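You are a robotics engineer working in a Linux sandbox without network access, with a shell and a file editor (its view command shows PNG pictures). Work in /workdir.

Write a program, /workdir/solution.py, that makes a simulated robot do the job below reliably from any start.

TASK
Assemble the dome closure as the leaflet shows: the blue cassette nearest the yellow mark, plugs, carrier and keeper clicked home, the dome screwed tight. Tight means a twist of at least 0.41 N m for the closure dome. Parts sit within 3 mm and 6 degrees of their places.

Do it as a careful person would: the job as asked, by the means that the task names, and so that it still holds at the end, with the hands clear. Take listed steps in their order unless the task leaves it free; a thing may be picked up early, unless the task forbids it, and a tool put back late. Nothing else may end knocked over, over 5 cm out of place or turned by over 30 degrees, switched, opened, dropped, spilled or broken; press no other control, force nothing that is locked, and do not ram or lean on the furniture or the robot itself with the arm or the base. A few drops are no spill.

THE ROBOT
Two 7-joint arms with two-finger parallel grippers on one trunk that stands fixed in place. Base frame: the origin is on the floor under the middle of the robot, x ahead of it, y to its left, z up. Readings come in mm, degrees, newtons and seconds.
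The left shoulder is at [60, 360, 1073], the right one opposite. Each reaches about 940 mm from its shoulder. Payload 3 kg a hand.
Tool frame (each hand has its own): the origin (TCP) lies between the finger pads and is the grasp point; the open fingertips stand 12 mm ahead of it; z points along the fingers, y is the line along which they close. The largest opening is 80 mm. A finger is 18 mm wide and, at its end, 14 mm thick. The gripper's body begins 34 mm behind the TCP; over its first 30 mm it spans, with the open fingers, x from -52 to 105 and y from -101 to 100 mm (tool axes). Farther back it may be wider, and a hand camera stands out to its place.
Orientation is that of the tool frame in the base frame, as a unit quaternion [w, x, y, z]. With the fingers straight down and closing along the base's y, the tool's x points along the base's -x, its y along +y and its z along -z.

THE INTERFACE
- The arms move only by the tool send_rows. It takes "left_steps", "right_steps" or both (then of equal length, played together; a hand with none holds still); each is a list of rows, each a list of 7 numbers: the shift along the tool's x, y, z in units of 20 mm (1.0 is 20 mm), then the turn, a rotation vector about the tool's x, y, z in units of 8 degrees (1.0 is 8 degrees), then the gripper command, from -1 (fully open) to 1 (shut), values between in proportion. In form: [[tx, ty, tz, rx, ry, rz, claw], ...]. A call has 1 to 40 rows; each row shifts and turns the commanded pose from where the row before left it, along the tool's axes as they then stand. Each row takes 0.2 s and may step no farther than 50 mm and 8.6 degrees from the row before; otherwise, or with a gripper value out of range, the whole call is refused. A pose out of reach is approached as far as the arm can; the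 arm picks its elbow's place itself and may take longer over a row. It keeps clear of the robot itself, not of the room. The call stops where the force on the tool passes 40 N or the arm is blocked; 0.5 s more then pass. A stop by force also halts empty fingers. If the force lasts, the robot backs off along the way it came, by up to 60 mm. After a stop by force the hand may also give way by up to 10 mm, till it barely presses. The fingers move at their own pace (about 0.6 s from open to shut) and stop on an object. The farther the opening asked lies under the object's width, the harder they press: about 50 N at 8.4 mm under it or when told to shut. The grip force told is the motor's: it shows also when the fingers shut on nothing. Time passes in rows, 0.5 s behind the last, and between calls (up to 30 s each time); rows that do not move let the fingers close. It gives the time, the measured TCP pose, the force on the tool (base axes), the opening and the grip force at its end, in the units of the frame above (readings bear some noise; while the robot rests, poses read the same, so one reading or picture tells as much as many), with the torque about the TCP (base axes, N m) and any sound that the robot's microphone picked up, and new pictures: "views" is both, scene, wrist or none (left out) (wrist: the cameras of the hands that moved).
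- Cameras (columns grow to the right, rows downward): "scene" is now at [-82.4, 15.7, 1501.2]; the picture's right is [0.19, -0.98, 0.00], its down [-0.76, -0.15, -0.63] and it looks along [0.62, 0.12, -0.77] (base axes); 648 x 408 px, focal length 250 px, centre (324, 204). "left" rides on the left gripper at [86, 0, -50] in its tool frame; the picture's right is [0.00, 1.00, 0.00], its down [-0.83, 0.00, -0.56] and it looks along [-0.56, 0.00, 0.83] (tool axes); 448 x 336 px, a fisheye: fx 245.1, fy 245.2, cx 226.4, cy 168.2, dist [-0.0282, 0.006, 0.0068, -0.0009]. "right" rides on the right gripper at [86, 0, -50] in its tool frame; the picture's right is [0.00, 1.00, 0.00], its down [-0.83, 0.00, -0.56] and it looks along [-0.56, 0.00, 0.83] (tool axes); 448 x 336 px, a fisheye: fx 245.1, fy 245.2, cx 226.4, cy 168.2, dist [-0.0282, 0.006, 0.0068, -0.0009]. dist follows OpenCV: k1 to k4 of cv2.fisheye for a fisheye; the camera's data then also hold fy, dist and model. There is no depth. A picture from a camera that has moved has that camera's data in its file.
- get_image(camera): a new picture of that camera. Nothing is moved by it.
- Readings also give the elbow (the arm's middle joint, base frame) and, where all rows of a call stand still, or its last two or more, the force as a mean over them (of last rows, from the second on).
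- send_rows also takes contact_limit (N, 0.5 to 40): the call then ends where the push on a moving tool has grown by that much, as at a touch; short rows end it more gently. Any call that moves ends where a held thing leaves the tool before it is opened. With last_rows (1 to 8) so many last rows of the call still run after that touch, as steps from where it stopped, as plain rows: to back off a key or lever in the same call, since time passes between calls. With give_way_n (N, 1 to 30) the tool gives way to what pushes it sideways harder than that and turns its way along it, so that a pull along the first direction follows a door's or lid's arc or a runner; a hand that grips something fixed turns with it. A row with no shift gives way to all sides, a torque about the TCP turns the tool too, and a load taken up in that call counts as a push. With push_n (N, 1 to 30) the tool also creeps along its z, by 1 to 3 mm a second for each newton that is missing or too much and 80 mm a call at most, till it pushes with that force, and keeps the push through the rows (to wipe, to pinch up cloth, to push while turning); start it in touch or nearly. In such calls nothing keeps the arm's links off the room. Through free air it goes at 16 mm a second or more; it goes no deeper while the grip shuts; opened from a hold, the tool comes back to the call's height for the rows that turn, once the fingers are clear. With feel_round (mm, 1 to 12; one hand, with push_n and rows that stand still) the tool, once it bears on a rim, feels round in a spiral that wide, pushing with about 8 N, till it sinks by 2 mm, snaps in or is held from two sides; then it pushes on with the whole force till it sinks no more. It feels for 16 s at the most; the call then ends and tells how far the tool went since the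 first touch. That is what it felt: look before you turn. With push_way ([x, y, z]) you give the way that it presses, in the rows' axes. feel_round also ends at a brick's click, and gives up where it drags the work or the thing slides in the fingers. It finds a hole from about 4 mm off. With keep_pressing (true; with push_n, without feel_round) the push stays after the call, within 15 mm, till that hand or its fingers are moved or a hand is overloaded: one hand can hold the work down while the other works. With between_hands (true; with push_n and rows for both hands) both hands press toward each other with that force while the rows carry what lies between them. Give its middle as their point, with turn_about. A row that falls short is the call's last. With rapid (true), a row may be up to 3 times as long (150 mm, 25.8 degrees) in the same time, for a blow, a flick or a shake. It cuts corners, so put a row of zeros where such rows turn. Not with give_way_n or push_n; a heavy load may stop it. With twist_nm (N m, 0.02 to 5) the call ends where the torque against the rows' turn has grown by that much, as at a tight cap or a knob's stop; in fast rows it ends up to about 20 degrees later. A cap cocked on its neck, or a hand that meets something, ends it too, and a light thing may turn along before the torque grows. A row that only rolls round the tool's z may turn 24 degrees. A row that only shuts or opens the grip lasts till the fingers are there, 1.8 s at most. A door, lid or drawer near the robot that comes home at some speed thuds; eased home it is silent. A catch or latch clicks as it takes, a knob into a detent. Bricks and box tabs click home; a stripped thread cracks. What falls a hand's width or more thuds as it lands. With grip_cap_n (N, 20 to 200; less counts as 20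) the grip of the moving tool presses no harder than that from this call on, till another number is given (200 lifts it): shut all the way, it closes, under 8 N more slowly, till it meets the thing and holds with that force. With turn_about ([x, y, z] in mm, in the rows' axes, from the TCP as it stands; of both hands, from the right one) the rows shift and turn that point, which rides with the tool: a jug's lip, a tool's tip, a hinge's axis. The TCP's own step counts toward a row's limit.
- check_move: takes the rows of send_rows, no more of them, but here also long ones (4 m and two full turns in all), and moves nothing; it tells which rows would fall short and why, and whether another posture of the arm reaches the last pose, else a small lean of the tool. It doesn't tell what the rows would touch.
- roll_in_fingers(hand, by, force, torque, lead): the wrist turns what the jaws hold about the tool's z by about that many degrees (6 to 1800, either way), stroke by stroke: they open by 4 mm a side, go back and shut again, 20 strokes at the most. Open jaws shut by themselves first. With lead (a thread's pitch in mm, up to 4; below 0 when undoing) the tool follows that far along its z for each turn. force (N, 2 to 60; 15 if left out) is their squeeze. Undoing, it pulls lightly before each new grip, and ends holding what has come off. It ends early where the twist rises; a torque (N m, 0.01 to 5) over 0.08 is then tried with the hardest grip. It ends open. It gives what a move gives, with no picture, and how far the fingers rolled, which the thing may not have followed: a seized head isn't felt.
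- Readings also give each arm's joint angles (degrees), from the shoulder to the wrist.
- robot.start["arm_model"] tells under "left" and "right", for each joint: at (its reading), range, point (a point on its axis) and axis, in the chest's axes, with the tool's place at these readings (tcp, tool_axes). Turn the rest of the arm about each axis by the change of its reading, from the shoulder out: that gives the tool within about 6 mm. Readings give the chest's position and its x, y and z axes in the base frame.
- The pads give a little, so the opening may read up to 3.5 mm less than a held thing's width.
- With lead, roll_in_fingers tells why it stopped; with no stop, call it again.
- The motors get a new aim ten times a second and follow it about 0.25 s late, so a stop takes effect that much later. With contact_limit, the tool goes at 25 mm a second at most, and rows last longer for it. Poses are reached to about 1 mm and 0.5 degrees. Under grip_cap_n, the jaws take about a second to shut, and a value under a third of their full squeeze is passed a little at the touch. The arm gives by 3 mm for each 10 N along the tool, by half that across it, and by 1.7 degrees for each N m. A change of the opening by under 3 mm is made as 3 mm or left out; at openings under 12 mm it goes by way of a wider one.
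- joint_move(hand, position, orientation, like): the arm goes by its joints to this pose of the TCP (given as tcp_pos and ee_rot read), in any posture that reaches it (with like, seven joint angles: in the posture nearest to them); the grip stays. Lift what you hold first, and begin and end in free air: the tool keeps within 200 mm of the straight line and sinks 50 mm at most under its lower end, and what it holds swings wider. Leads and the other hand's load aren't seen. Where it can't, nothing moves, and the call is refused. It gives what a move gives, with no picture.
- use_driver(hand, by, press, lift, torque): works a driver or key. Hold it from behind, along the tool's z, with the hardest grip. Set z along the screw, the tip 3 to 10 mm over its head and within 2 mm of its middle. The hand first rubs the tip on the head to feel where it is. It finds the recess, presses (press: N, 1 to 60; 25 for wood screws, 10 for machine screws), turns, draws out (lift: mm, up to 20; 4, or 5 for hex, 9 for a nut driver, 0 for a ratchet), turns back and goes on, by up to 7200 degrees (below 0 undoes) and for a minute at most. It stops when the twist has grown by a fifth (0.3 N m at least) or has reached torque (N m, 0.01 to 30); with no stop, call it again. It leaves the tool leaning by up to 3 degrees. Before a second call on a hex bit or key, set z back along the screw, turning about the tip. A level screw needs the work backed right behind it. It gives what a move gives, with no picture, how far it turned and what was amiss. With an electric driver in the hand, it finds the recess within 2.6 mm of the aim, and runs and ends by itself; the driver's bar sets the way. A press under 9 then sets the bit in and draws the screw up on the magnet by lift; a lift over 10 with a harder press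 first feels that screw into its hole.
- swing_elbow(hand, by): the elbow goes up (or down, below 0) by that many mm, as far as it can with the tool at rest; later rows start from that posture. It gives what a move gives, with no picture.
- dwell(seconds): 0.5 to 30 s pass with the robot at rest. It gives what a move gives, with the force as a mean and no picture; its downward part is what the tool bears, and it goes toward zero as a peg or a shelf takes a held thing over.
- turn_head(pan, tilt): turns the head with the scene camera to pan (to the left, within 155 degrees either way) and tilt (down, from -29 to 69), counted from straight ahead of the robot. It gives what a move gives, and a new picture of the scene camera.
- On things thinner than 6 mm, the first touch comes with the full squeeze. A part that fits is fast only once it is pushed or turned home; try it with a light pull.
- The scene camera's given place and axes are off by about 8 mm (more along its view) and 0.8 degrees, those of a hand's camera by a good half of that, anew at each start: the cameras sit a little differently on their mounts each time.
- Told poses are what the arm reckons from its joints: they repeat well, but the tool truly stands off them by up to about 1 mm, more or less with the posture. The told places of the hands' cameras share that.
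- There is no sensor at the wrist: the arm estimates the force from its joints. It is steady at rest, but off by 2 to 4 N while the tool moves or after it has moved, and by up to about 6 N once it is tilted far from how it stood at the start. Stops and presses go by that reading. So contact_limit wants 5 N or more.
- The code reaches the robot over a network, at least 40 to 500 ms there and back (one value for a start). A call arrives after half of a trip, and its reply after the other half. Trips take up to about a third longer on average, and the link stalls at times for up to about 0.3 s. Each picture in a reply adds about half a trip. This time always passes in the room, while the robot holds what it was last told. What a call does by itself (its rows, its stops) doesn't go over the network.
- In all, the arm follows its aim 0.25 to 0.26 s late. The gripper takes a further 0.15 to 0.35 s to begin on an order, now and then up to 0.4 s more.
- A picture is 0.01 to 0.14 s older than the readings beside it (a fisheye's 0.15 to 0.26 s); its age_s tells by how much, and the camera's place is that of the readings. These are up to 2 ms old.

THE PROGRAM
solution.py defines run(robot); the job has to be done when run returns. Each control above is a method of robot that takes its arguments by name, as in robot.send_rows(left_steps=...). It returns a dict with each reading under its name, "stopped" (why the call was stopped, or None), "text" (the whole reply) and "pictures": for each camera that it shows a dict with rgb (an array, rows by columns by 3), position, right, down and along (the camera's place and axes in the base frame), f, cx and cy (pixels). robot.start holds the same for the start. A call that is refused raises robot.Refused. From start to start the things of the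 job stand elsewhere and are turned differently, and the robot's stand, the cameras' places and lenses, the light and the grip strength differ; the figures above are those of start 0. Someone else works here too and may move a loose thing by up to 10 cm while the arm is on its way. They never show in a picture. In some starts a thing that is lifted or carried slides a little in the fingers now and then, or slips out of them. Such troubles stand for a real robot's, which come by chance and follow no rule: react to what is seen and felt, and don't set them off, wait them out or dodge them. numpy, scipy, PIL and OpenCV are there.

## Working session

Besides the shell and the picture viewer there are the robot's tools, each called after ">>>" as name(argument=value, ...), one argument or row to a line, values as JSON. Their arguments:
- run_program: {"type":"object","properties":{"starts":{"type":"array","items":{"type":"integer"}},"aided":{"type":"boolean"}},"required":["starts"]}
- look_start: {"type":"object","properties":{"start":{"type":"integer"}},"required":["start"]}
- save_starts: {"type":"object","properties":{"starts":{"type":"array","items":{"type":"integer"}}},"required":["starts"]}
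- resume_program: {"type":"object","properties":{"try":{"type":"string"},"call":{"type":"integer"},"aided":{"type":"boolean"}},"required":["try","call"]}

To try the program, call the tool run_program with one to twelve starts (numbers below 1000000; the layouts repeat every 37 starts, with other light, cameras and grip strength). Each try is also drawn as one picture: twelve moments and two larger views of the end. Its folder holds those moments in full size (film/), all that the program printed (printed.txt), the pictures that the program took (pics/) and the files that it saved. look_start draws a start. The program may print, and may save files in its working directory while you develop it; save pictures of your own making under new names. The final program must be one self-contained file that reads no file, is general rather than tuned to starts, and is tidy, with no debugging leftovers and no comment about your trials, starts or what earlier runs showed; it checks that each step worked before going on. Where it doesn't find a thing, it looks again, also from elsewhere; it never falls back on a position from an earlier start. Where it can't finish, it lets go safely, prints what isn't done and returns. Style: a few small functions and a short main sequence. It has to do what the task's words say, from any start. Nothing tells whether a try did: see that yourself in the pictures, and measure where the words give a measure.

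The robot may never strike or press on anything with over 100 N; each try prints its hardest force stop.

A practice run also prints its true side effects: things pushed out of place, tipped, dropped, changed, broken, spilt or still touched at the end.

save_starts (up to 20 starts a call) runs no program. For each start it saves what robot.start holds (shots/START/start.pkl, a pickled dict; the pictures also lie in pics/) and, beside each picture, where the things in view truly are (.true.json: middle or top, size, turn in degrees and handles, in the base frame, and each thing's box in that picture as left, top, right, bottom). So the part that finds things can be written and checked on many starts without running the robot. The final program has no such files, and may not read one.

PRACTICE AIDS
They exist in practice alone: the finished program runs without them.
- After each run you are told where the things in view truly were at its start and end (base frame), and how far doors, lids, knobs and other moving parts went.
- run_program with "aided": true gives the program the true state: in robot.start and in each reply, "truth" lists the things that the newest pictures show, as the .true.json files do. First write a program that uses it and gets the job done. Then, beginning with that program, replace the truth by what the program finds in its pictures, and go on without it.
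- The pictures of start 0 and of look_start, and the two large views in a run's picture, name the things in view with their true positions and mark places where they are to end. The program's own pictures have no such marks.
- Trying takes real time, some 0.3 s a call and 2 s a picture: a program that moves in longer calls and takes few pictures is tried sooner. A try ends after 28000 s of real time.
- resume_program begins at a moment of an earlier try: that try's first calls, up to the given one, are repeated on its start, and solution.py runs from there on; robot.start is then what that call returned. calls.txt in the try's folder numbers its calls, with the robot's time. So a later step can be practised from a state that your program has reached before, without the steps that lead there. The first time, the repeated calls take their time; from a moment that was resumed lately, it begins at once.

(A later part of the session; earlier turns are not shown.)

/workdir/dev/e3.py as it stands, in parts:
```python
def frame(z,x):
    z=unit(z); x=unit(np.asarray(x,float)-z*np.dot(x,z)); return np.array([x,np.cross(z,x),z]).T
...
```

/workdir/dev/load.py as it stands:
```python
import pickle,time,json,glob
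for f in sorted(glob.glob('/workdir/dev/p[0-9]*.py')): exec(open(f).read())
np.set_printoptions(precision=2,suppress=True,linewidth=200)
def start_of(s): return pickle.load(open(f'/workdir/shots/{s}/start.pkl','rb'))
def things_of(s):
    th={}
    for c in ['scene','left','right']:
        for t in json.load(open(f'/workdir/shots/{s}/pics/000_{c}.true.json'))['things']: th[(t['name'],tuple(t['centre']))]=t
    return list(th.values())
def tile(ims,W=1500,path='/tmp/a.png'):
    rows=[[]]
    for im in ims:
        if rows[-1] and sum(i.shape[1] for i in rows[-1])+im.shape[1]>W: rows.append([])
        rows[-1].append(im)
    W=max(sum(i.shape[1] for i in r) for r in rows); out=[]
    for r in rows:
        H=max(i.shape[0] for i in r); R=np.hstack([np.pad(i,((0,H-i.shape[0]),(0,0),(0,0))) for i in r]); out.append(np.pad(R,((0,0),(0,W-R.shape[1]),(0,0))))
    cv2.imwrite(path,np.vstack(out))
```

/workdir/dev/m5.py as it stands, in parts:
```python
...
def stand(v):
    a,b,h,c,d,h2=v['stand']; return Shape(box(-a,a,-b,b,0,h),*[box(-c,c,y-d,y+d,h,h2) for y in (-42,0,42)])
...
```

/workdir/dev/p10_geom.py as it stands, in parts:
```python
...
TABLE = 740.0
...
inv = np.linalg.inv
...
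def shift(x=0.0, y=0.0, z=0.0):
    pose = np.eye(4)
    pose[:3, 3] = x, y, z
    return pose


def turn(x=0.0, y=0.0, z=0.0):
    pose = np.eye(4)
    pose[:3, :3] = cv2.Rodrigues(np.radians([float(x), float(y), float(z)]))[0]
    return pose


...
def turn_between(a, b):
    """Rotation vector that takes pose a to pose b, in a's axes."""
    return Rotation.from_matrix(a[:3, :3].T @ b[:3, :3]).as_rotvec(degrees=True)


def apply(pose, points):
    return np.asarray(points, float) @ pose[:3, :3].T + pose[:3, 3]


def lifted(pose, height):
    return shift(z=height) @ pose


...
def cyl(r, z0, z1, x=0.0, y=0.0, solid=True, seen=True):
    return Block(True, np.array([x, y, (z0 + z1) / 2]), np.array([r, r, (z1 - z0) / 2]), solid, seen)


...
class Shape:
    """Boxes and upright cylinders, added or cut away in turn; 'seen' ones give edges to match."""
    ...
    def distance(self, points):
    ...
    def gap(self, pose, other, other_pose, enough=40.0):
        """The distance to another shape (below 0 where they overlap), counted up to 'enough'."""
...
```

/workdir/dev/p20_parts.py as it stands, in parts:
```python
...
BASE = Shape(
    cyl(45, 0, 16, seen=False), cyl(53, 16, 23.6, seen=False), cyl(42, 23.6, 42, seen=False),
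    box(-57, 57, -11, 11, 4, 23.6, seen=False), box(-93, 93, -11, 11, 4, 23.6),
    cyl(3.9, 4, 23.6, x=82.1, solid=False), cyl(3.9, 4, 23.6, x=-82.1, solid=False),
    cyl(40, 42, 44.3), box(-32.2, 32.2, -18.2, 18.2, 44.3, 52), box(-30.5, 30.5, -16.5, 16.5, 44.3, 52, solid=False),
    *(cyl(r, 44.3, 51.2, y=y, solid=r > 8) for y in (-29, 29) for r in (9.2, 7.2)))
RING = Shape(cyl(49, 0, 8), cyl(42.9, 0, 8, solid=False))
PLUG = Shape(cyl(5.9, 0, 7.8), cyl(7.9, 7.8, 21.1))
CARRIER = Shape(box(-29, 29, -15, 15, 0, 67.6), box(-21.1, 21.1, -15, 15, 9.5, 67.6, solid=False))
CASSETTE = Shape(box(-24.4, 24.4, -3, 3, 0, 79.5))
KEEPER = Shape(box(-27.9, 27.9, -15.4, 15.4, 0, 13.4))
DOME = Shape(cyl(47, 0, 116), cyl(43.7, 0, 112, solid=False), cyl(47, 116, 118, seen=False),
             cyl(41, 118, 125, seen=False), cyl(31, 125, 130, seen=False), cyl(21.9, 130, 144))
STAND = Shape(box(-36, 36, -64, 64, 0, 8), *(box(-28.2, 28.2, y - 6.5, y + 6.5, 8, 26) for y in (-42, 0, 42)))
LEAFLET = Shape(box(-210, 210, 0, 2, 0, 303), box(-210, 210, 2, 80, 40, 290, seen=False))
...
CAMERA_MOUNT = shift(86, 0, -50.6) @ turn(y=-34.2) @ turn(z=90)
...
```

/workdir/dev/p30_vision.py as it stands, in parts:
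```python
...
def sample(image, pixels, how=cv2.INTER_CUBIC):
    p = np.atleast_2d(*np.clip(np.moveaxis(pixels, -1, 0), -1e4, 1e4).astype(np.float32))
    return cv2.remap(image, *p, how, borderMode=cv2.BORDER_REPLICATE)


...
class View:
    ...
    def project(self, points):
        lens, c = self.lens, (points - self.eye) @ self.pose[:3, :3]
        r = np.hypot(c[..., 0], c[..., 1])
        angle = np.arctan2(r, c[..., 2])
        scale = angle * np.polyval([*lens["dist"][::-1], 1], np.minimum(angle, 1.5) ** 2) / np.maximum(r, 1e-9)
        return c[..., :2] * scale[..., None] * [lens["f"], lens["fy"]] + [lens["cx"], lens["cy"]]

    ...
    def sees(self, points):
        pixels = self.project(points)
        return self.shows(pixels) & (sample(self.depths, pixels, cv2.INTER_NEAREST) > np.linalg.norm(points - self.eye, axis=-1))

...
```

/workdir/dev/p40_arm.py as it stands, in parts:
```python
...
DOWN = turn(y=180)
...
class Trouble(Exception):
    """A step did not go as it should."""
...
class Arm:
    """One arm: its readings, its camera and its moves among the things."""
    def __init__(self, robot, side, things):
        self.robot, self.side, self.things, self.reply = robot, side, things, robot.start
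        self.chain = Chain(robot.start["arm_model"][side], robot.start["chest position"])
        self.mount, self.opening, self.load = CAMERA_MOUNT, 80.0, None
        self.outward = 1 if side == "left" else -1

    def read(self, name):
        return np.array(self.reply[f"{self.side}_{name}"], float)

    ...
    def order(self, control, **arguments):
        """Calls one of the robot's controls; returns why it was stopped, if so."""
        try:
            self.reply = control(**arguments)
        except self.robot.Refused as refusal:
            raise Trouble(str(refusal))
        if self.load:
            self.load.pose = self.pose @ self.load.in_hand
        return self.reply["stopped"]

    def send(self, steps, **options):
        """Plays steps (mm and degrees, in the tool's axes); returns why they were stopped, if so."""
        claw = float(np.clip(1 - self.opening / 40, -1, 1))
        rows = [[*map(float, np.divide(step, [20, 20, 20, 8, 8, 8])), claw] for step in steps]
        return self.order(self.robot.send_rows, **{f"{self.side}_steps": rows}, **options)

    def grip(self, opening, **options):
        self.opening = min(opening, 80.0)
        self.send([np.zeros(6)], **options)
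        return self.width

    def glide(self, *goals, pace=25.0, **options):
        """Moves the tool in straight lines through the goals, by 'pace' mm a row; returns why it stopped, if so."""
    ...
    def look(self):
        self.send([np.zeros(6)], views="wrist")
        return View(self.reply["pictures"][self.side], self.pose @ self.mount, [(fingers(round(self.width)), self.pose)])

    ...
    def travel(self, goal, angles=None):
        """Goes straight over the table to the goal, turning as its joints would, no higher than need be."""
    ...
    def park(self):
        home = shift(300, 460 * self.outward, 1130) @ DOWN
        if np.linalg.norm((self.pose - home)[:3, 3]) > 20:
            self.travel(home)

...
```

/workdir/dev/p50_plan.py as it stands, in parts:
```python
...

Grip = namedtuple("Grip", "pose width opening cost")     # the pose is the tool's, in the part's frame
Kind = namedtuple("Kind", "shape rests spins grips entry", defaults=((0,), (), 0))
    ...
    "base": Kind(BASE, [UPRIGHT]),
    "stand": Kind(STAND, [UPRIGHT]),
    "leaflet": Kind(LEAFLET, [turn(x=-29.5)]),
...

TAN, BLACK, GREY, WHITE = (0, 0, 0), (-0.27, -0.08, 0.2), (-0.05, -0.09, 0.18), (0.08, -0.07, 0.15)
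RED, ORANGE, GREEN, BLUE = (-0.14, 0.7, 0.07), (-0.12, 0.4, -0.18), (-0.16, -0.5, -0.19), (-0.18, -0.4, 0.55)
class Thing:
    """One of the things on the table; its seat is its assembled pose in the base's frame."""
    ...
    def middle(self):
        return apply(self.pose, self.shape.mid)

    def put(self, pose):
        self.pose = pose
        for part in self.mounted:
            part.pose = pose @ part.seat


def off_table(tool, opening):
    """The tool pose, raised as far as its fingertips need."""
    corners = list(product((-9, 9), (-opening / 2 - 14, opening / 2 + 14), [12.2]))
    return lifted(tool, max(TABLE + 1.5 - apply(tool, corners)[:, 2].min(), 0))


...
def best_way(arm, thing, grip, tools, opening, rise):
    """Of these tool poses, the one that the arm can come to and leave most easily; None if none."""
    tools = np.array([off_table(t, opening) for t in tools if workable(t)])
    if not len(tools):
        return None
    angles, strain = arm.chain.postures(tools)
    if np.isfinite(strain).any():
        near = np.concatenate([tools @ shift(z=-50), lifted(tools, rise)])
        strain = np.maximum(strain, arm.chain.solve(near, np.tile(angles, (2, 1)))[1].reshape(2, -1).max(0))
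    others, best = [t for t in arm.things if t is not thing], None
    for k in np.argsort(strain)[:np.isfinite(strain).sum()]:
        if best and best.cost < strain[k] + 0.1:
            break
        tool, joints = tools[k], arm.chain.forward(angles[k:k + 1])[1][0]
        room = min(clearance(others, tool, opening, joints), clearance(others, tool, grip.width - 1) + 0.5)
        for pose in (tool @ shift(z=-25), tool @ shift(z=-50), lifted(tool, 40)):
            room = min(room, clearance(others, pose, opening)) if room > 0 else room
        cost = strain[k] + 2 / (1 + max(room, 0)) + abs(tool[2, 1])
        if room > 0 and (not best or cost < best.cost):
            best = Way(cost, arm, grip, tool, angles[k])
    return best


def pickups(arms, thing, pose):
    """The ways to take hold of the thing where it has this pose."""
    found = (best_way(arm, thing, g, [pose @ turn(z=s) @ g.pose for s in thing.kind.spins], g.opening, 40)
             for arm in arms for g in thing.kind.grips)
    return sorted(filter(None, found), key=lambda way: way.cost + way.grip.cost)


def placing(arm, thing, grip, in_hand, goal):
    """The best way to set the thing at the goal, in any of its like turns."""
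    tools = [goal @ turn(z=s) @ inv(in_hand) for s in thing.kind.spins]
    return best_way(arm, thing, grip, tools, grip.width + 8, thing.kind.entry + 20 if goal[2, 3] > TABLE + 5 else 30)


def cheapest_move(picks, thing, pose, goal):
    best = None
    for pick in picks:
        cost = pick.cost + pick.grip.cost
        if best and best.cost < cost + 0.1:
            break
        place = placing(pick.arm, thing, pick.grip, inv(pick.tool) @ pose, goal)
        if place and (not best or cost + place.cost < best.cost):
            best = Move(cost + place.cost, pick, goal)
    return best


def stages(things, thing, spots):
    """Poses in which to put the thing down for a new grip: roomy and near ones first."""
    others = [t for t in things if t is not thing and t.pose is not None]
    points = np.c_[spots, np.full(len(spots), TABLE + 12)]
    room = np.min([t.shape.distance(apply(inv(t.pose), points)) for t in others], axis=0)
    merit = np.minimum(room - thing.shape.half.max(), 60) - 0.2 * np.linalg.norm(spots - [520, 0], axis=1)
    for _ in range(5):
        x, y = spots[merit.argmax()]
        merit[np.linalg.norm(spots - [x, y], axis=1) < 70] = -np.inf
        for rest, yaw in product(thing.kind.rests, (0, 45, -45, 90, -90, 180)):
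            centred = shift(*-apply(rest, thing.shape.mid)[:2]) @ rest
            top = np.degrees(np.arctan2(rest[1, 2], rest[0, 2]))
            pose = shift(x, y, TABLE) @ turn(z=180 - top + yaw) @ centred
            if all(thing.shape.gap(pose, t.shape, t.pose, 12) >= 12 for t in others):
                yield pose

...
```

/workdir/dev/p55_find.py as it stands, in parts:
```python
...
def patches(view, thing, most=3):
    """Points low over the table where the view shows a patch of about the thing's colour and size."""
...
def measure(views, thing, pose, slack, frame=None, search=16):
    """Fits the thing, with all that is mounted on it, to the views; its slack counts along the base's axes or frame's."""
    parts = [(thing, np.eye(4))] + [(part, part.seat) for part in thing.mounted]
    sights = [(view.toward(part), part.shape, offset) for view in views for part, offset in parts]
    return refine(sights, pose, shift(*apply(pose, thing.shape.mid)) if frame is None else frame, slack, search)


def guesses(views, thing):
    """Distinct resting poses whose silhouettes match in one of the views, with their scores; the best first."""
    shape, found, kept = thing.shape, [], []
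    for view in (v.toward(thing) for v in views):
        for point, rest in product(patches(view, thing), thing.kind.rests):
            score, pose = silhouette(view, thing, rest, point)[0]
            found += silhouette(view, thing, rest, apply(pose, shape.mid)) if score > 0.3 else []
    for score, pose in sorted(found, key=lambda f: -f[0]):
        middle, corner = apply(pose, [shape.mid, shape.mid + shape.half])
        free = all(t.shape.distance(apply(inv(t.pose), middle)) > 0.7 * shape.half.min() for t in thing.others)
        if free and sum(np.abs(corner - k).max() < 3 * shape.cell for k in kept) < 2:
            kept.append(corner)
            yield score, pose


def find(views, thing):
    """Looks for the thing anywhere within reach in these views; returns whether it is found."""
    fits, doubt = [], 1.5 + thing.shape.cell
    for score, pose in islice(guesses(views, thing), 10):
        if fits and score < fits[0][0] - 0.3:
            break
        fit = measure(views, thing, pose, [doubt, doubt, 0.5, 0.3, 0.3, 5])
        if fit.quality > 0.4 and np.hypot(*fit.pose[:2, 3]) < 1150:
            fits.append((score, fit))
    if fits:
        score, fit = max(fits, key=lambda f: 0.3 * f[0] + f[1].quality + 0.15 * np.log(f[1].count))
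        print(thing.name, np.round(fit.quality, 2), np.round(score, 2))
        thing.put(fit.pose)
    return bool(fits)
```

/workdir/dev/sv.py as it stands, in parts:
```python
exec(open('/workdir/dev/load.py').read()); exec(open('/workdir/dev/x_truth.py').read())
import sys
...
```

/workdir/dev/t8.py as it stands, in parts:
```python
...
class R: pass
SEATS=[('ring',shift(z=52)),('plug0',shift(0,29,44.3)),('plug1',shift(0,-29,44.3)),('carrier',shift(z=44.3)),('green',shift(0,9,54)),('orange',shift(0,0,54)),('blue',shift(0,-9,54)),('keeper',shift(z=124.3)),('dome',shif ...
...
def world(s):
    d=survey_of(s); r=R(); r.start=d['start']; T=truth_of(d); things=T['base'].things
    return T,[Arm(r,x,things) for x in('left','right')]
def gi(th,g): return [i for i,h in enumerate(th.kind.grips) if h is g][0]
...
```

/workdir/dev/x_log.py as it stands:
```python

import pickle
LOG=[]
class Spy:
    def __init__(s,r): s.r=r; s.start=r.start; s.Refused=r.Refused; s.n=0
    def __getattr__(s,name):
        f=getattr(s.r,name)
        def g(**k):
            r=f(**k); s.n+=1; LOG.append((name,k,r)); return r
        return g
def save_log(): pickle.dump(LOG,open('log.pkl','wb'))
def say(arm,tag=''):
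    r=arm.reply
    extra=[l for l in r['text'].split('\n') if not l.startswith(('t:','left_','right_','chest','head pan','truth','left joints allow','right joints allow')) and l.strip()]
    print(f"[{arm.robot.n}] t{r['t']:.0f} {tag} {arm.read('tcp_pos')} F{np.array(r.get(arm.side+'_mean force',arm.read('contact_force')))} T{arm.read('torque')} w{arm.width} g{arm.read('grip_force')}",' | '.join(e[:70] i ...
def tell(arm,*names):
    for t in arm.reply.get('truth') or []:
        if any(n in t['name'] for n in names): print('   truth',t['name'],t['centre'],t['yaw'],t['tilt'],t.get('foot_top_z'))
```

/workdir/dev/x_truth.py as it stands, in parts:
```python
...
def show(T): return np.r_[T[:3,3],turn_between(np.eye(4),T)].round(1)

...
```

```bash
cd /workdir/dev; python - <<'EOF'
s=open('p50_plan.py').read()
a=s.index("Grip = namedtuple"); b=s.index("TAN, BLACK")
s=s[:a]+'''# A grip's pose is the tool's, in the part's frame. A kind of part may be put down in its 'rests' and may also
# have fallen into its 'falls'; it is alike in all its 'spins', and enters its seat from 'entry' above.
Grip = namedtuple("Grip", "pose width opening cost")
Kind = namedtuple("Kind", "shape rests falls spins grips entry", defaults=([], (0,), [], 0))
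Way = namedtuple("Way", "cost arm grip tool angles")
Move = namedtuple("Move", "cost pick goal")


def grips(frame, width, opening, pitches, cost=0.0):
    """Grips that close along the frame's y, pitched about it; below 0 the camera is on the lower side."""
    return [Grip(frame @ turn(y=pitch) @ DOWN, width, opening, cost + abs(pitch) / 500) for pitch in pitches]


UPRIGHT, ACROSS, ENDWISE, HALF_TURN = np.eye(4), turn(z=90), turn(x=-90), turn(z=180)
ROUND, TWO_WAY = range(0, 360, 15), (0, 180)
KINDS = {
    "leaflet": Kind(LEAFLET, [turn(x=-29.5)]),
    "stand": Kind(STAND, [UPRIGHT]),
    "base": Kind(BASE, [UPRIGHT], [], TWO_WAY,
                 grips(shift(83, 0, 19), 22, 42, [52, 62]) + grips(shift(-83, 0, 19), 22, 42, [-24, -30])),
    "ring": Kind(RING, [UPRIGHT], [], ROUND,
                 grips(shift(0, 46, 13.7), 6, 26, [0]) + grips(shift(0, 46, 16), 6, 26, [25], 0.5)),
    "plug": Kind(PLUG, [shift(z=7.9) @ turn(y=90)], [UPRIGHT, shift(z=21.1) @ turn(y=180)], ROUND,
                 grips(shift(z=19.5), 15.8, 32, [-45, 0]) +
                 grips(shift(z=14.5), 15.8, 32, [-65, -90, 90, 115, 135], 0.2) +
                 grips(shift(z=10.5) @ ENDWISE, 21.3, 38, [0], 0.3) +
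                 grips(shift(z=10.5) @ ENDWISE @ HALF_TURN, 21.3, 38, [0], 0.3), 8),
    "carrier": Kind(CARRIER, [shift(z=15) @ turn(x=90), UPRIGHT], [shift(z=29) @ turn(y=90)], TWO_WAY,
                    grips(shift(z=57) @ ACROSS, 58, 76, [-45, 0]) +
                    grips(shift(z=30) @ ACROSS, 58, 76, [-65, -90, 90, 115, 135]) +
                    grips(shift(0, 6, 4.8) @ ENDWISE, 9.5, 26, [0, 30], 0.3) +
                    grips(shift(0, 6, 4.8) @ ENDWISE @ HALF_TURN, 9.5, 26, [0, 30], 0.3), 8),
    "cassette": Kind(CASSETTE, [shift(z=3) @ turn(x=90)], [shift(z=8)], TWO_WAY,
                     grips(shift(0, -6, 76) @ ACROSS, 49, 64, [0]) + grips(shift(0, 6, 76) @ ACROSS, 49, 64, [0]), 58),
    "keeper": Kind(KEEPER, [UPRIGHT], [], TWO_WAY,
                   grips(shift(z=13.7), 31, 48, [0, 20, 40]) + grips(shift(z=13.7) @ ACROSS, 56, 74, [0, 20, 40], 0.1), 12),
    "dome": Kind(DOME, [UPRIGHT, shift(z=47) @ turn(y=90)], [], ROUND,
                 grips(shift(z=143.7), 46, 62, [0]) + grips(shift(z=146.5), 46, 62, [-25, -45, -65]) +
                 grips(shift(-8, 0, 141), 46, 62, [-90], 0.3) + grips(shift(0, 45.3, 1), 3.5, 24, [120, 135, 150], 1.5), 100),
}
'''+s[b:]
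a=s.index("def pickups")
s=s[:a]+'''def pickups(arms, thing, pose):
    """The ways to take hold of the thing where it has this pose."""
    found = (best_way(arm, thing, g, [pose @ turn(z=s) @ g.pose for s in thing.kind.spins], g.opening, 40)
             for arm in arms for g in thing.kind.grips)
    return sorted(filter(None, found), key=lambda way: way.cost + way.grip.cost)


def placing(arm, thing, grip, in_hand, goal):
    """The best way to set the thing at the goal, in any of its like turns."""
    tools = [goal @ turn(z=s) @ inv(in_hand) for s in thing.kind.spins]
    return best_way(arm, thing, grip, tools, grip.width + 10, thing.kind.entry + 20 if goal[2, 3] > TABLE + 35 else 30)


def cheapest_move(picks, thing, pose, goal):
    best = None
    for pick in picks:
        cost = pick.cost + pick.grip.cost
        if best and best.cost < cost + 0.1:
            break
        place = placing(pick.arm, thing, pick.grip, inv(pick.tool) @ pose, goal)
        if place and (not best or cost + place.cost < best.cost):
            best = Move(cost + place.cost, pick, goal)
    return best


def stages(thing, spots):
    """Poses in which to put the thing down for a new grip: roomy and near ones first."""
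    points = np.c_[spots, np.full(len(spots), TABLE + 12)]
    room = np.min([t.shape.distance(apply(inv(t.pose), points)) for t in thing.others], axis=0)
    merit = np.minimum(room - thing.shape.half.max(), 60) - 0.2 * np.linalg.norm(spots - [520, 0], axis=1)
    for _ in range(6):
        x, y = spots[merit.argmax()]
        merit[np.linalg.norm(spots - [x, y], axis=1) < 70] = -np.inf
        for rest, yaw in product(thing.kind.rests, (0, 45, -45, 90, -90, 180)):
            centred = shift(*-apply(rest, thing.shape.mid)[:2]) @ rest
            top = np.degrees(np.arctan2(rest[1, 2], rest[0, 2]))
            pose = shift(x, y, TABLE) @ turn(z=180 - top + yaw) @ centred
            if all(thing.shape.gap(pose, t.shape, t.pose, 12) >= 12 for t in thing.others):
                yield pose


def plan(arms, thing, seat, stages):
    """The next move for the thing: to its seat, or else to one of the stages, where it can be taken better."""
    picks = pickups(arms, thing, thing.pose)
    best, makeshift = seat is not None and cheapest_move(picks, thing, thing.pose, seat), None
    for tried, stage in enumerate(stages if picks else []):
        if best and best.cost < 3 + tried / 3:
            break
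        first = cheapest_move(picks, thing, thing.pose, stage)
        if first and seat is None:
            return first
        second = first and cheapest_move(pickups(arms, thing, stage), thing, stage, seat)
        makeshift = makeshift or first
        if second and (not best or first.cost + second.cost + 0.5 < best.cost):
            best = first._replace(cost=first.cost + second.cost + 0.5)
    if not (best or makeshift):
        raise Trouble(f"no way to move the {thing.name}")
    return best or makeshift
'''
s=s.replace("    others, best = [t for t in arm.things if t is not thing], None","    others, best = [t for t in arm.things if t is not thing], None")
open('p50_plan.py','w').write(s)

s=open('p55_find.py').read()
s=s.replace("product(patches(view, thing), thing.kind.rests)","product(patches(view, thing), thing.kind.rests + thing.kind.falls)")
s=s.replace("0.7 * shape.half.min() for t in thing.others)","0.7 * shape.half.min()\n                   for t in thing.others if t not in thing.mounted)")
s=s.replace('''    fits, doubt = [], 1.5 + thing.shape.cell
    for score, pose in islice(guesses(views, thing), 10):
''','''    fits, doubt, poses = [], 1.5 + thing.shape.cell, list(islice(guesses(views, thing), 10))
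    for score, pose in poses + ([] if thing.pose is None else [(poses[0][0] if poses else 0, thing.pose)]):
''').replace('''        if fits and score < fits[0][0] - 0.3:
            break
''','''        if fits and score < fits[0][0] - 0.3:
            continue
''').replace("        print(thing.name, np.round(fit.quality, 2), np.round(score, 2))\n","        note(thing.name, 'found', fit, thing.pose)\n")
open('p55_find.py','w').write(s)

s=open('p40_arm.py').read()
s=s.replace('''        if self.load:
            self.load.pose''','''        self.clicks += any(word in str(self.reply.get("heard")) for word in ("snap", "click"))
        if self.load:
            self.load.pose''').replace('''self.mount, self.opening, self.load = CAMERA_MOUNT, 80.0, None''','''self.mount, self.opening, self.load, self.clicks = CAMERA_MOUNT, 80.0, None, 0''')
open('p40_arm.py','w').write(s)
EOF
cat > p60_bench.py <<'EOF'


# ---------------------------------------------------------------- keeping track of the table

class Bench:
    """The arms and the things; the parts are listed in the leaflet's order."""

    def __init__(self, robot):
        things = self.things = []
        self.arms = [Arm(robot, side, things) for side in ("left", "right")]
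        self.leaflet = Thing(things, "leaflet", "leaflet", WHITE)
        self.base = Thing(things, "base", "base", BLACK)
        self.dome = Thing(things, "dome", "dome", BLACK, shift(z=41))
        self.cassettes = [Thing(things, f"{name} cassette", "cassette", colour, shift(0, y, 54))
                          for name, colour, y in (("green", GREEN, 9), ("orange", ORANGE, 0), ("blue", BLUE, -9))]
        self.stand = Thing(things, "stand", "stand", BLACK)
        self.carrier = Thing(things, "carrier", "carrier", GREY, shift(z=44.3))
        self.ring = Thing(things, "ring", "ring", ORANGE, shift(z=24))
        self.keeper = Thing(things, "keeper", "keeper", WHITE, shift(z=124.3))
        self.plugs = [Thing(things, f"{name} plug", "plug", RED, shift(0, y, 44.3)) for name, y in (("first", 29), ("second", -29))]
        self.parts = [self.ring, *self.plugs, self.carrier, *self.cassettes, self.keeper, self.dome]
        self.spots = None

    def go(self, way, goal):
        """Takes the way's arm to the goal, with the other one out of its way."""
        for arm in self.arms:
            if arm is not way.arm:
                arm.park()
        way.arm.travel(goal, way.angles)

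    def look_at(self, point, headings=ROUND):
        """A picture from as nearly above the point as a hand can get."""
        for back, height in ((-20, 200), (60, 200), (-20, 320), (110, 320), (240, 320)):
            tools = [shift(*point[:2], TABLE + height) @ turn(z=heading) @ shift(-back) @ DOWN for heading in headings]
            ways = list(filter(None, (best_way(arm, None, Grip(None, 80, 80, 0), tools, 80, 0) for arm in self.arms)))
            if ways:
                way = min(ways, key=lambda w: w.cost + np.linalg.norm((w.arm.pose - w.tool)[:3, 3]) / 500)
                self.go(way, way.tool)
                way.arm.grip(80)
                return [way.arm.look()]
        return []

    def overview(self, places):
        views = []
        for arm in self.arms:
            arm.park()
            arm.grip(80)
        for arm in self.arms:
            for x, y, heading in places:
                arm.travel(shift(x, y * arm.outward, 1060) @ turn(z=heading * arm.outward) @ DOWN)
                views.append(arm.look())
            arm.park()
        return views

    def survey(self):
        """Finds everything that isn't assembled yet anew, looking from more places while something is missing."""
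        views, before = self.overview([(370, 200, 0), (700, 200, 0)]), self.base.pose
        missing = [t for t in self.things if t is not self.stand and t not in self.base.mounted]
        for thing in self.things:
            thing.pose = None
        for places in ([], [(520, 60, -45), (600, 420, 30)], [(740, 100, -20), (400, 420, 70)], [(330, 100, -100)]):
            views += self.overview(places) if places else []
            missing = [thing for thing in missing if not find(views, thing)]
            if not missing:
                break
        self.place_stand()
        if set(missing) - {self.leaflet}:
            raise Trouble("not found: " + ", ".join(thing.name for thing in missing))
        if before is None:
            hull = cv2.convexHull(np.float32([t.middle[:2] for t in self.base.others + [self.base] if t is not self.leaflet]))
            self.spots = np.array([spot for spot in product(range(250, 950, 20), range(-700, 700, 20))
                                   if cv2.pointPolygonTest(hull, spot, False) >= 0], float)
        self.find_mark(views)

    def place_stand(self):
        standing = [c for c in self.cassettes if c.pose is not None and c.pose[2, 2] > 0.9 and c not in self.base.mounted]
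        if len(standing) == 3:
            ends = max(product(standing, standing), key=lambda pair: np.linalg.norm(pair[0].middle - pair[1].middle))
            (x, y, _), (dx, dy, _) = (ends[0].middle + ends[1].middle) / 2, ends[0].middle - ends[1].middle
            self.stand_pose = shift(x, y, TABLE) @ turn(z=np.degrees(np.arctan2(-dx, dy)))
        self.stand.pose = getattr(self, "stand_pose", None)

    def find_mark(self, views):
        """Turns the base's frame so that the yellow mark lies on its -y side."""
        base, mark = self.base, np.array(list(product(range(-8, 9, 2), range(-55, -48), (16, 22))), float)
        heading = np.degrees(np.arctan2(base.pose[1, 0], base.pose[0, 0]))
        for side in (None, 0, 90, -90):
            if side is not None:
                views = self.look_at(base.middle, heading + side + np.array([-20, 0, 20] if side else [0, 180]))
                base.put(measure(views, base, base.pose, FLAT).pose)
            yellow = [max([np.percentile(-sample(v.tints, v.project(apply(base.pose @ flip, mark)))[..., 2], 90) for v in views
                           if v.sees(apply(base.pose @ flip, mark[None])).all()], default=0) for flip in (UPRIGHT, HALF_TURN)]
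            note('mark', np.round(yellow, 2))
            if max(yellow) > max(0.25, min(yellow) + 0.18):
                return base.put(base.pose @ (UPRIGHT if yellow[0] > yellow[1] else HALF_TURN))
        raise Trouble("the yellow mark isn't seen")

    def search(self, thing):
        """Finds a thing again that has been moved or has fallen."""
        if thing is self.base or thing.pose is None or not find(self.look_at(thing.middle), thing):
            self.survey()
EOF
cat > p70_steps.py <<'EOF'


# ---------------------------------------------------------------- the steps of the job

FLAT = [3, 3, 0.3, 0.2, 0.2, 3]
HELD = [2.5, 0.5, 2.5, 0.8, 4, 0.8]


def track(view, thing, slack=FLAT):
    """Corrects the pose of a thing that should be about where it was; returns how it has shifted."""
    fit = measure([view], thing, thing.pose, slack)
    note(thing.name, 'tracked', fit, thing.pose)
    if fit.quality < 0.3:
        raise Trouble(f"the {thing.name} isn't where it was", thing)
    change = fit.pose @ inv(thing.pose)
    thing.put(fit.pose)
    return change


def check_load(arm, grip, view):
    """Checks that the part is still held, and measures how."""
    part = arm.load
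    if abs(arm.width - grip.width + 1) > 3 or arm.width < 1.5:
        raise Trouble(f"the {part.name} isn't held")
    fit = measure([view], part, part.pose, HELD, arm.pose)
    note(part.name, 'held', fit, part.pose, arm.pose)
    if fit.quality < 0.3:
        raise Trouble(f"the {part.name} has slid in the fingers")
    part.pose, part.in_hand = fit.pose, inv(arm.pose) @ fit.pose


def reach_for(bench, way, thing):
    """Brings the open fingers round the thing, checking on the way that it still is where it was seen."""
    arm, tool, before = way.arm, way.tool, thing.pose
    bench.go(way, tool @ shift(z=-50))
    arm.grip(way.grip.opening)
    view = arm.look()
    if thing.seat is not None and thing not in bench.base.mounted:
        if not find([view], thing):
            raise Trouble(f"the {thing.name} isn't where it was", thing)
        likes = [thing.pose @ turn(z=spin) for spin in thing.kind.spins]
        like = min(likes, key=lambda pose: np.linalg.norm(turn_between(before, pose)))
        if np.linalg.norm(apply(like - before, thing.shape.mid)) > 10 or np.linalg.norm(turn_between(before, like)) > 20:
            return None
        thing.pose = before
        fit = measure([view], thing, before, FLAT)
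    tool = off_table(track(view, thing) @ tool, way.grip.opening)
    arm.move(tool @ shift(z=-25), pace=10, contact_limit=15)
    arm.move(tool, pace=5, contact_limit=12)
    change = track(arm.look(), thing)
    if np.linalg.norm((change @ tool - tool)[:3, 3]) > 4:
        raise Trouble(f"the {thing.name} has been moved", thing)
    return change @ tool


def take(bench, way, part):
    arm, tool = way.arm, reach_for(bench, way, part)
    if tool is None:
        return False
    arm.grip(0, grip_cap_n=20 if part is bench.ring else 200)
    arm.load, part.in_hand = part, inv(tool) @ part.pose
    arm.move(lifted(arm.pose, 45), pace=10)
    check_load(arm, way.grip, arm.look())
    return True


def let_go(arm, opening):
    arm.load = None
    arm.grip(opening)
    arm.move(arm.pose @ shift(z=-50), pace=15)


def put_down(bench, arm, grip, stages):
    """Sets the held part on the table, in the first of these poses that the arm can reach."""
    part = arm.load
    way = next(filter(None, (placing(arm, part, grip, part.in_hand, stage) for stage in stages)), None)
    if not way:
        raise Trouble(f"no place to put the {part.name}")
    bench.go(way, lifted(way.tool, 25))
    arm.glide(lifted(way.tool, -1.5), pace=4, contact_limit=6)
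    let_go(arm, grip.width + 12)


def line_up(bench, arm, grip, drop):
    """Brings the held part just over its seat; returns the seat's pose."""
    part, base = arm.load, bench.base
    way = placing(arm, part, grip, part.in_hand, lifted(base.pose @ part.seat, drop))
    if not way:
        raise Trouble(f"the {part.name} can't be set in as it is held")
    seat = way.tool @ part.in_hand
    bench.go(way, lifted(way.tool, part.kind.entry + 15))
    for _ in range(2):
        view = arm.look()
        seat = track(view, base) @ seat
        check_load(arm, grip, view)
        arm.move(lifted(seat, part.kind.entry + 3) @ inv(part.in_hand), pace=4, contact_limit=8)
    return seat


def press_home(arm):
    """Pushes straight down, harder and harder, till a click is heard."""
    before = arm.clicks
    for force in (15, 22, 30):
        if arm.clicks == before:
            arm.send([np.zeros(6)] * 7, push_n=force, push_way=(-arm.pose[2, :3]).tolist())
            say(arm, f'push{force}')
    if arm.clicks == before:
        arm.glide(lifted(arm.pose, -5), pace=0.7)
        say(arm, f'shove')
    return arm.clicks > before


def set_in(bench, arm, grip):
    """Sets the held part into its seat and lets go."""
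    part, clicks = arm.load, arm.clicks
    seat = line_up(bench, arm, grip, 28 if part is bench.ring else 0)
    arm.glide(lifted(seat, 0 if part is bench.ring else -4) @ inv(part.in_hand), pace=3, contact_limit=6)
    say(arm, 'in'); note('   off', show(inv(seat) @ part.pose))
    if part in (*bench.plugs, bench.carrier, bench.keeper):
        if arm.clicks == clicks and not press_home(arm):
            raise Trouble(f"the {part.name} doesn't click home")
    elif (part.pose - seat)[2, 3] > 3:
        raise Trouble(f"the {part.name} doesn't go all the way down")
    let_go(arm, grip.width + 10)
    part.pose = bench.base.pose @ part.seat
    fit = measure([arm.look()], part, part.pose, [1.5, 1.5, 3, 3, 3, 2])
    note(part.name, 'seated', fit, part.pose)
    bench.base.mounted.append(part)


def mount(bench, part):
    """Takes a part to its seat, by way of the table where it needs a new grip."""
    for attempt in range(8):
        seat = lifted(bench.base.pose @ part.seat, 28 if part is bench.ring else 0)
        move = plan(bench.arms, part, seat, stages(part, bench.spots))
        note('PLAN', part.name, move.pick.arm.side, [i for i, g in enumerate(part.kind.grips) if g is move.pick.grip], round(move.cost, 1), 'direct' if move.goal is seat else show(move.goal))
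        if take(bench, move.pick, part):
            if move.goal is seat:
                return set_in(bench, move.pick.arm, move.pick.grip)
            put_down(bench, move.pick.arm, move.pick.grip, [move.goal])


def screw_ways(bench):
    """A way for one hand to hold a lug of the base, and one for the other hand to turn the dome's knob."""
    base, dome, knob = bench.base, bench.dome, bench.dome.kind.grips[0]
    sweep = Thing(bench.things, "turning hand", "sweep", None)
    sweep.pose = base.pose
    holds = pickups(bench.arms, base, base.pose)
    bench.things.remove(sweep)
    pairs = []
    for hold in holds:
        arm = next(arm for arm in bench.arms if arm is not hold.arm)
        way = best_way(arm, dome, knob, [dome.pose @ turn(z=s) @ knob.pose for s in ROUND], knob.opening, 40)
        pairs += [(hold, way)] if way else []
    if not pairs:
        raise Trouble("no way to hold the base and turn the dome")
    return min(pairs, key=lambda pair: pair[0].cost + pair[1].cost)
EOF
python - <<'EOF'
s=open('/workdir/dev/p50_plan.py').read()
s=s.replace('''    "stand": Kind(''','''    "sweep": Kind(Shape(cyl(125, 208, 300), cyl(75, 300, 480)), []),
    "stand": Kind(''')
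open('/workdir/dev/p50_plan.py','w').write(s)
s=open('/workdir/dev/x_log.py').read()
s+='''
def note(*a):
    a=list(a)
    for i,f in enumerate(a):
        if isinstance(f,Fit):
            old=a[i+1]; fr=a[i+2] if len(a)>i+2 else None
            d=show(f.pose) if old is None else np.r_[(f.pose-old)[:3,3],turn_between(old,f.pose)].round(1) if fr is None else show(inv(fr)@f.pose@inv(old)@fr)
            a=a[:i]+[f'q{f.quality:.2f} n{f.count}',d]; break
    print(' ',*a,flush=True)
'''
open('/workdir/dev/x_log.py','w').write(s)
s=open('/workdir/dev/load.py').read()
s+="def note(*a): pass\n"
open('/workdir/dev/load.py','w').write(s)
EOF
cat > t10.py <<'EOF'
exec(open('t8.py').read().split("\nif __n"+"ame__")[0])
for s in eval(sys.argv[1]):
    T,arms=world(s); b=R(); b.base=T['base']; b.dome=T['dome']; b.things=b.base.things; b.arms=arms
    for m,rel in SEATS: T[m].pose=T['base'].pose@(rel if m!='ring' else shift(z=24))
    try:
        h,w=screw_ways(b); print(s,h.arm.side[0],gi(b.base,h.grip),f'{h.cost:.1f} {w.cost:.1f}',end=' | ')
    except Trouble: print(s,'XXX',[(w.arm.side[0],gi(b.base,w.grip)) for w in pickups(arms,b.base,b.base.pose)],end=' | ')
EOF
export OMP_NUM_THREADS=1 OPENBLAS_NUM_THREADS=1; python t10.py "range(37,74)"; echo;  cat /tmp/o1 | tr '\n' '|'
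```

```text
37 XXX [('r', 0), ('r', 2), ('l', 2), ('l', 3), ('r', 3)] | 38 XXX [('r', 2), ('r', 3), ('r', 0), ('l', 2)] | 39 XXX [('l', 0), ('r', 2), ('r', 3), ('l', 2), ('l', 3)] | 40 XXX [('r', 2), ('l', 2), ('r', 3), ('l', 3), ('l', 0), ('r', 0)] | 41 XXX [('l', 0), ('r', 2), ('r', 3), ('r', 0), ('l', 2)] | 42 XXX [('r', 2), ('r', 3), ('l', 0), ('r', 0)] | 43 XXX [] | 44 XXX [('l', 0), ('r', 2), ('r', 3), ('l', 3)] | 45 XXX [('l', 2), ('r', 0), ('l', 3), ('r', 2), ('r', 3), ('l', 0)] | 46 XXX [('l', 2), ('l', 3), ('l', 0), ('r', 2), ('r', 3), ('r', 0)] | 47 XXX [('l', 3), ('l', 2), ('l', 0), ('r', 2), ('r', 3), ('r', 0)] | 48 XXX [('r', 0), ('l', 2), ('l', 0), ('r', 2)] | 49 XXX [('r', 2), ('l', 0), ('l', 2), ('l', 3), ('r', 3), ('r', 0)] | 50 XXX [('r', 2), ('r', 3)] | 51 XXX [('l', 2), ('r', 2)] | 52 XXX [] | 53 XXX [('l', 0), ('r', 0), ('r', 2), ('l', 2), ('r', 3), ('l', 3)] | 54 XXX [('l', 2), ('r', 2), ('r', 3), ('r', 0), ('l', 3)] | 55 XXX [('r', 0), ('r', 2), ('r', 3), ('l', 2)] | 56 XXX [('l', 2), ('r', 2), ('r', 0), ('r', 3), ('l', 3), ('l', 0)] | 57 XXX [('l', 0), ('l', 2), ('r', 2), ('l', 3), ('r', 3)] | 58 XXX [('r', 2), ('r', 3), ('r', 0)] | 59 XXX [('r', 0), ('l', 0), ('r', 2), ('l', 2), ('r', 3), ('l', 3)] | 60 XXX [('l', 2), ('l', 3), ('l', 0), ('r', 2), ('r', 3)] | 61 XXX [('r', 2), ('r', 3), ('l', 0), ('l', 2), ('l', 3), ('r', 0)] | 62 XXX [('r', 2), ('r', 3), ('l', 2)] | 63 XXX [('r', 2), ('r', 3), ('r', 0), ('l', 3)] | 64 XXX [('r', 0), ('r', 2), ('r', 3), ('l', 2)] | 65 XXX [('r', 2), ('r', 3), ('r', 0)] | 66 XXX [('r', 0), ('l', 0), ('l', 2), ('r', 2), ('r', 3), ('l', 3)] | 67 XXX [('r', 2), ('r', 3), ('r', 0)] | 68 XXX [('r', 2), ('l', 0), ('r', 3), ('r', 0), ('l', 2), ('l', 3)] | 69 XXX [('l', 2), ('l', 0), ('r', 2), ('r', 0), ('r', 3), ('l',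 3)] | 70 XXX [('r', 2), ('r', 3), ('l', 2), ('l', 3)] | 71 XXX [('l', 2), ('l', 3), ('l', 0), ('r', 2), ('r', 3)] | 72 XXX [('l', 0), ('l', 2), ('r', 2), ('l', 3)] | 73 XXX [('l', 2), ('r', 2), ('r', 3), ('l', 3)] | 
37 plug1 0.45 err(3,90)  low (0.52, 'green') 35s|38  low (0.49, 'green') 31s|39  low (0.43, 'green') 28s|40  low (0.45, 'green') 28s|41 plug1 0.68 err(1,10)  low (0.51, 'green') 9s|42  low (0.42, 'green') 33s|43  low (0.48, 'green') 35s|44 leaflet MISSED 0 green 0.51 err(78,87) blue 0.87 err(971,9) orange MISSED 0  low (0.58, 'base') 14s|
```

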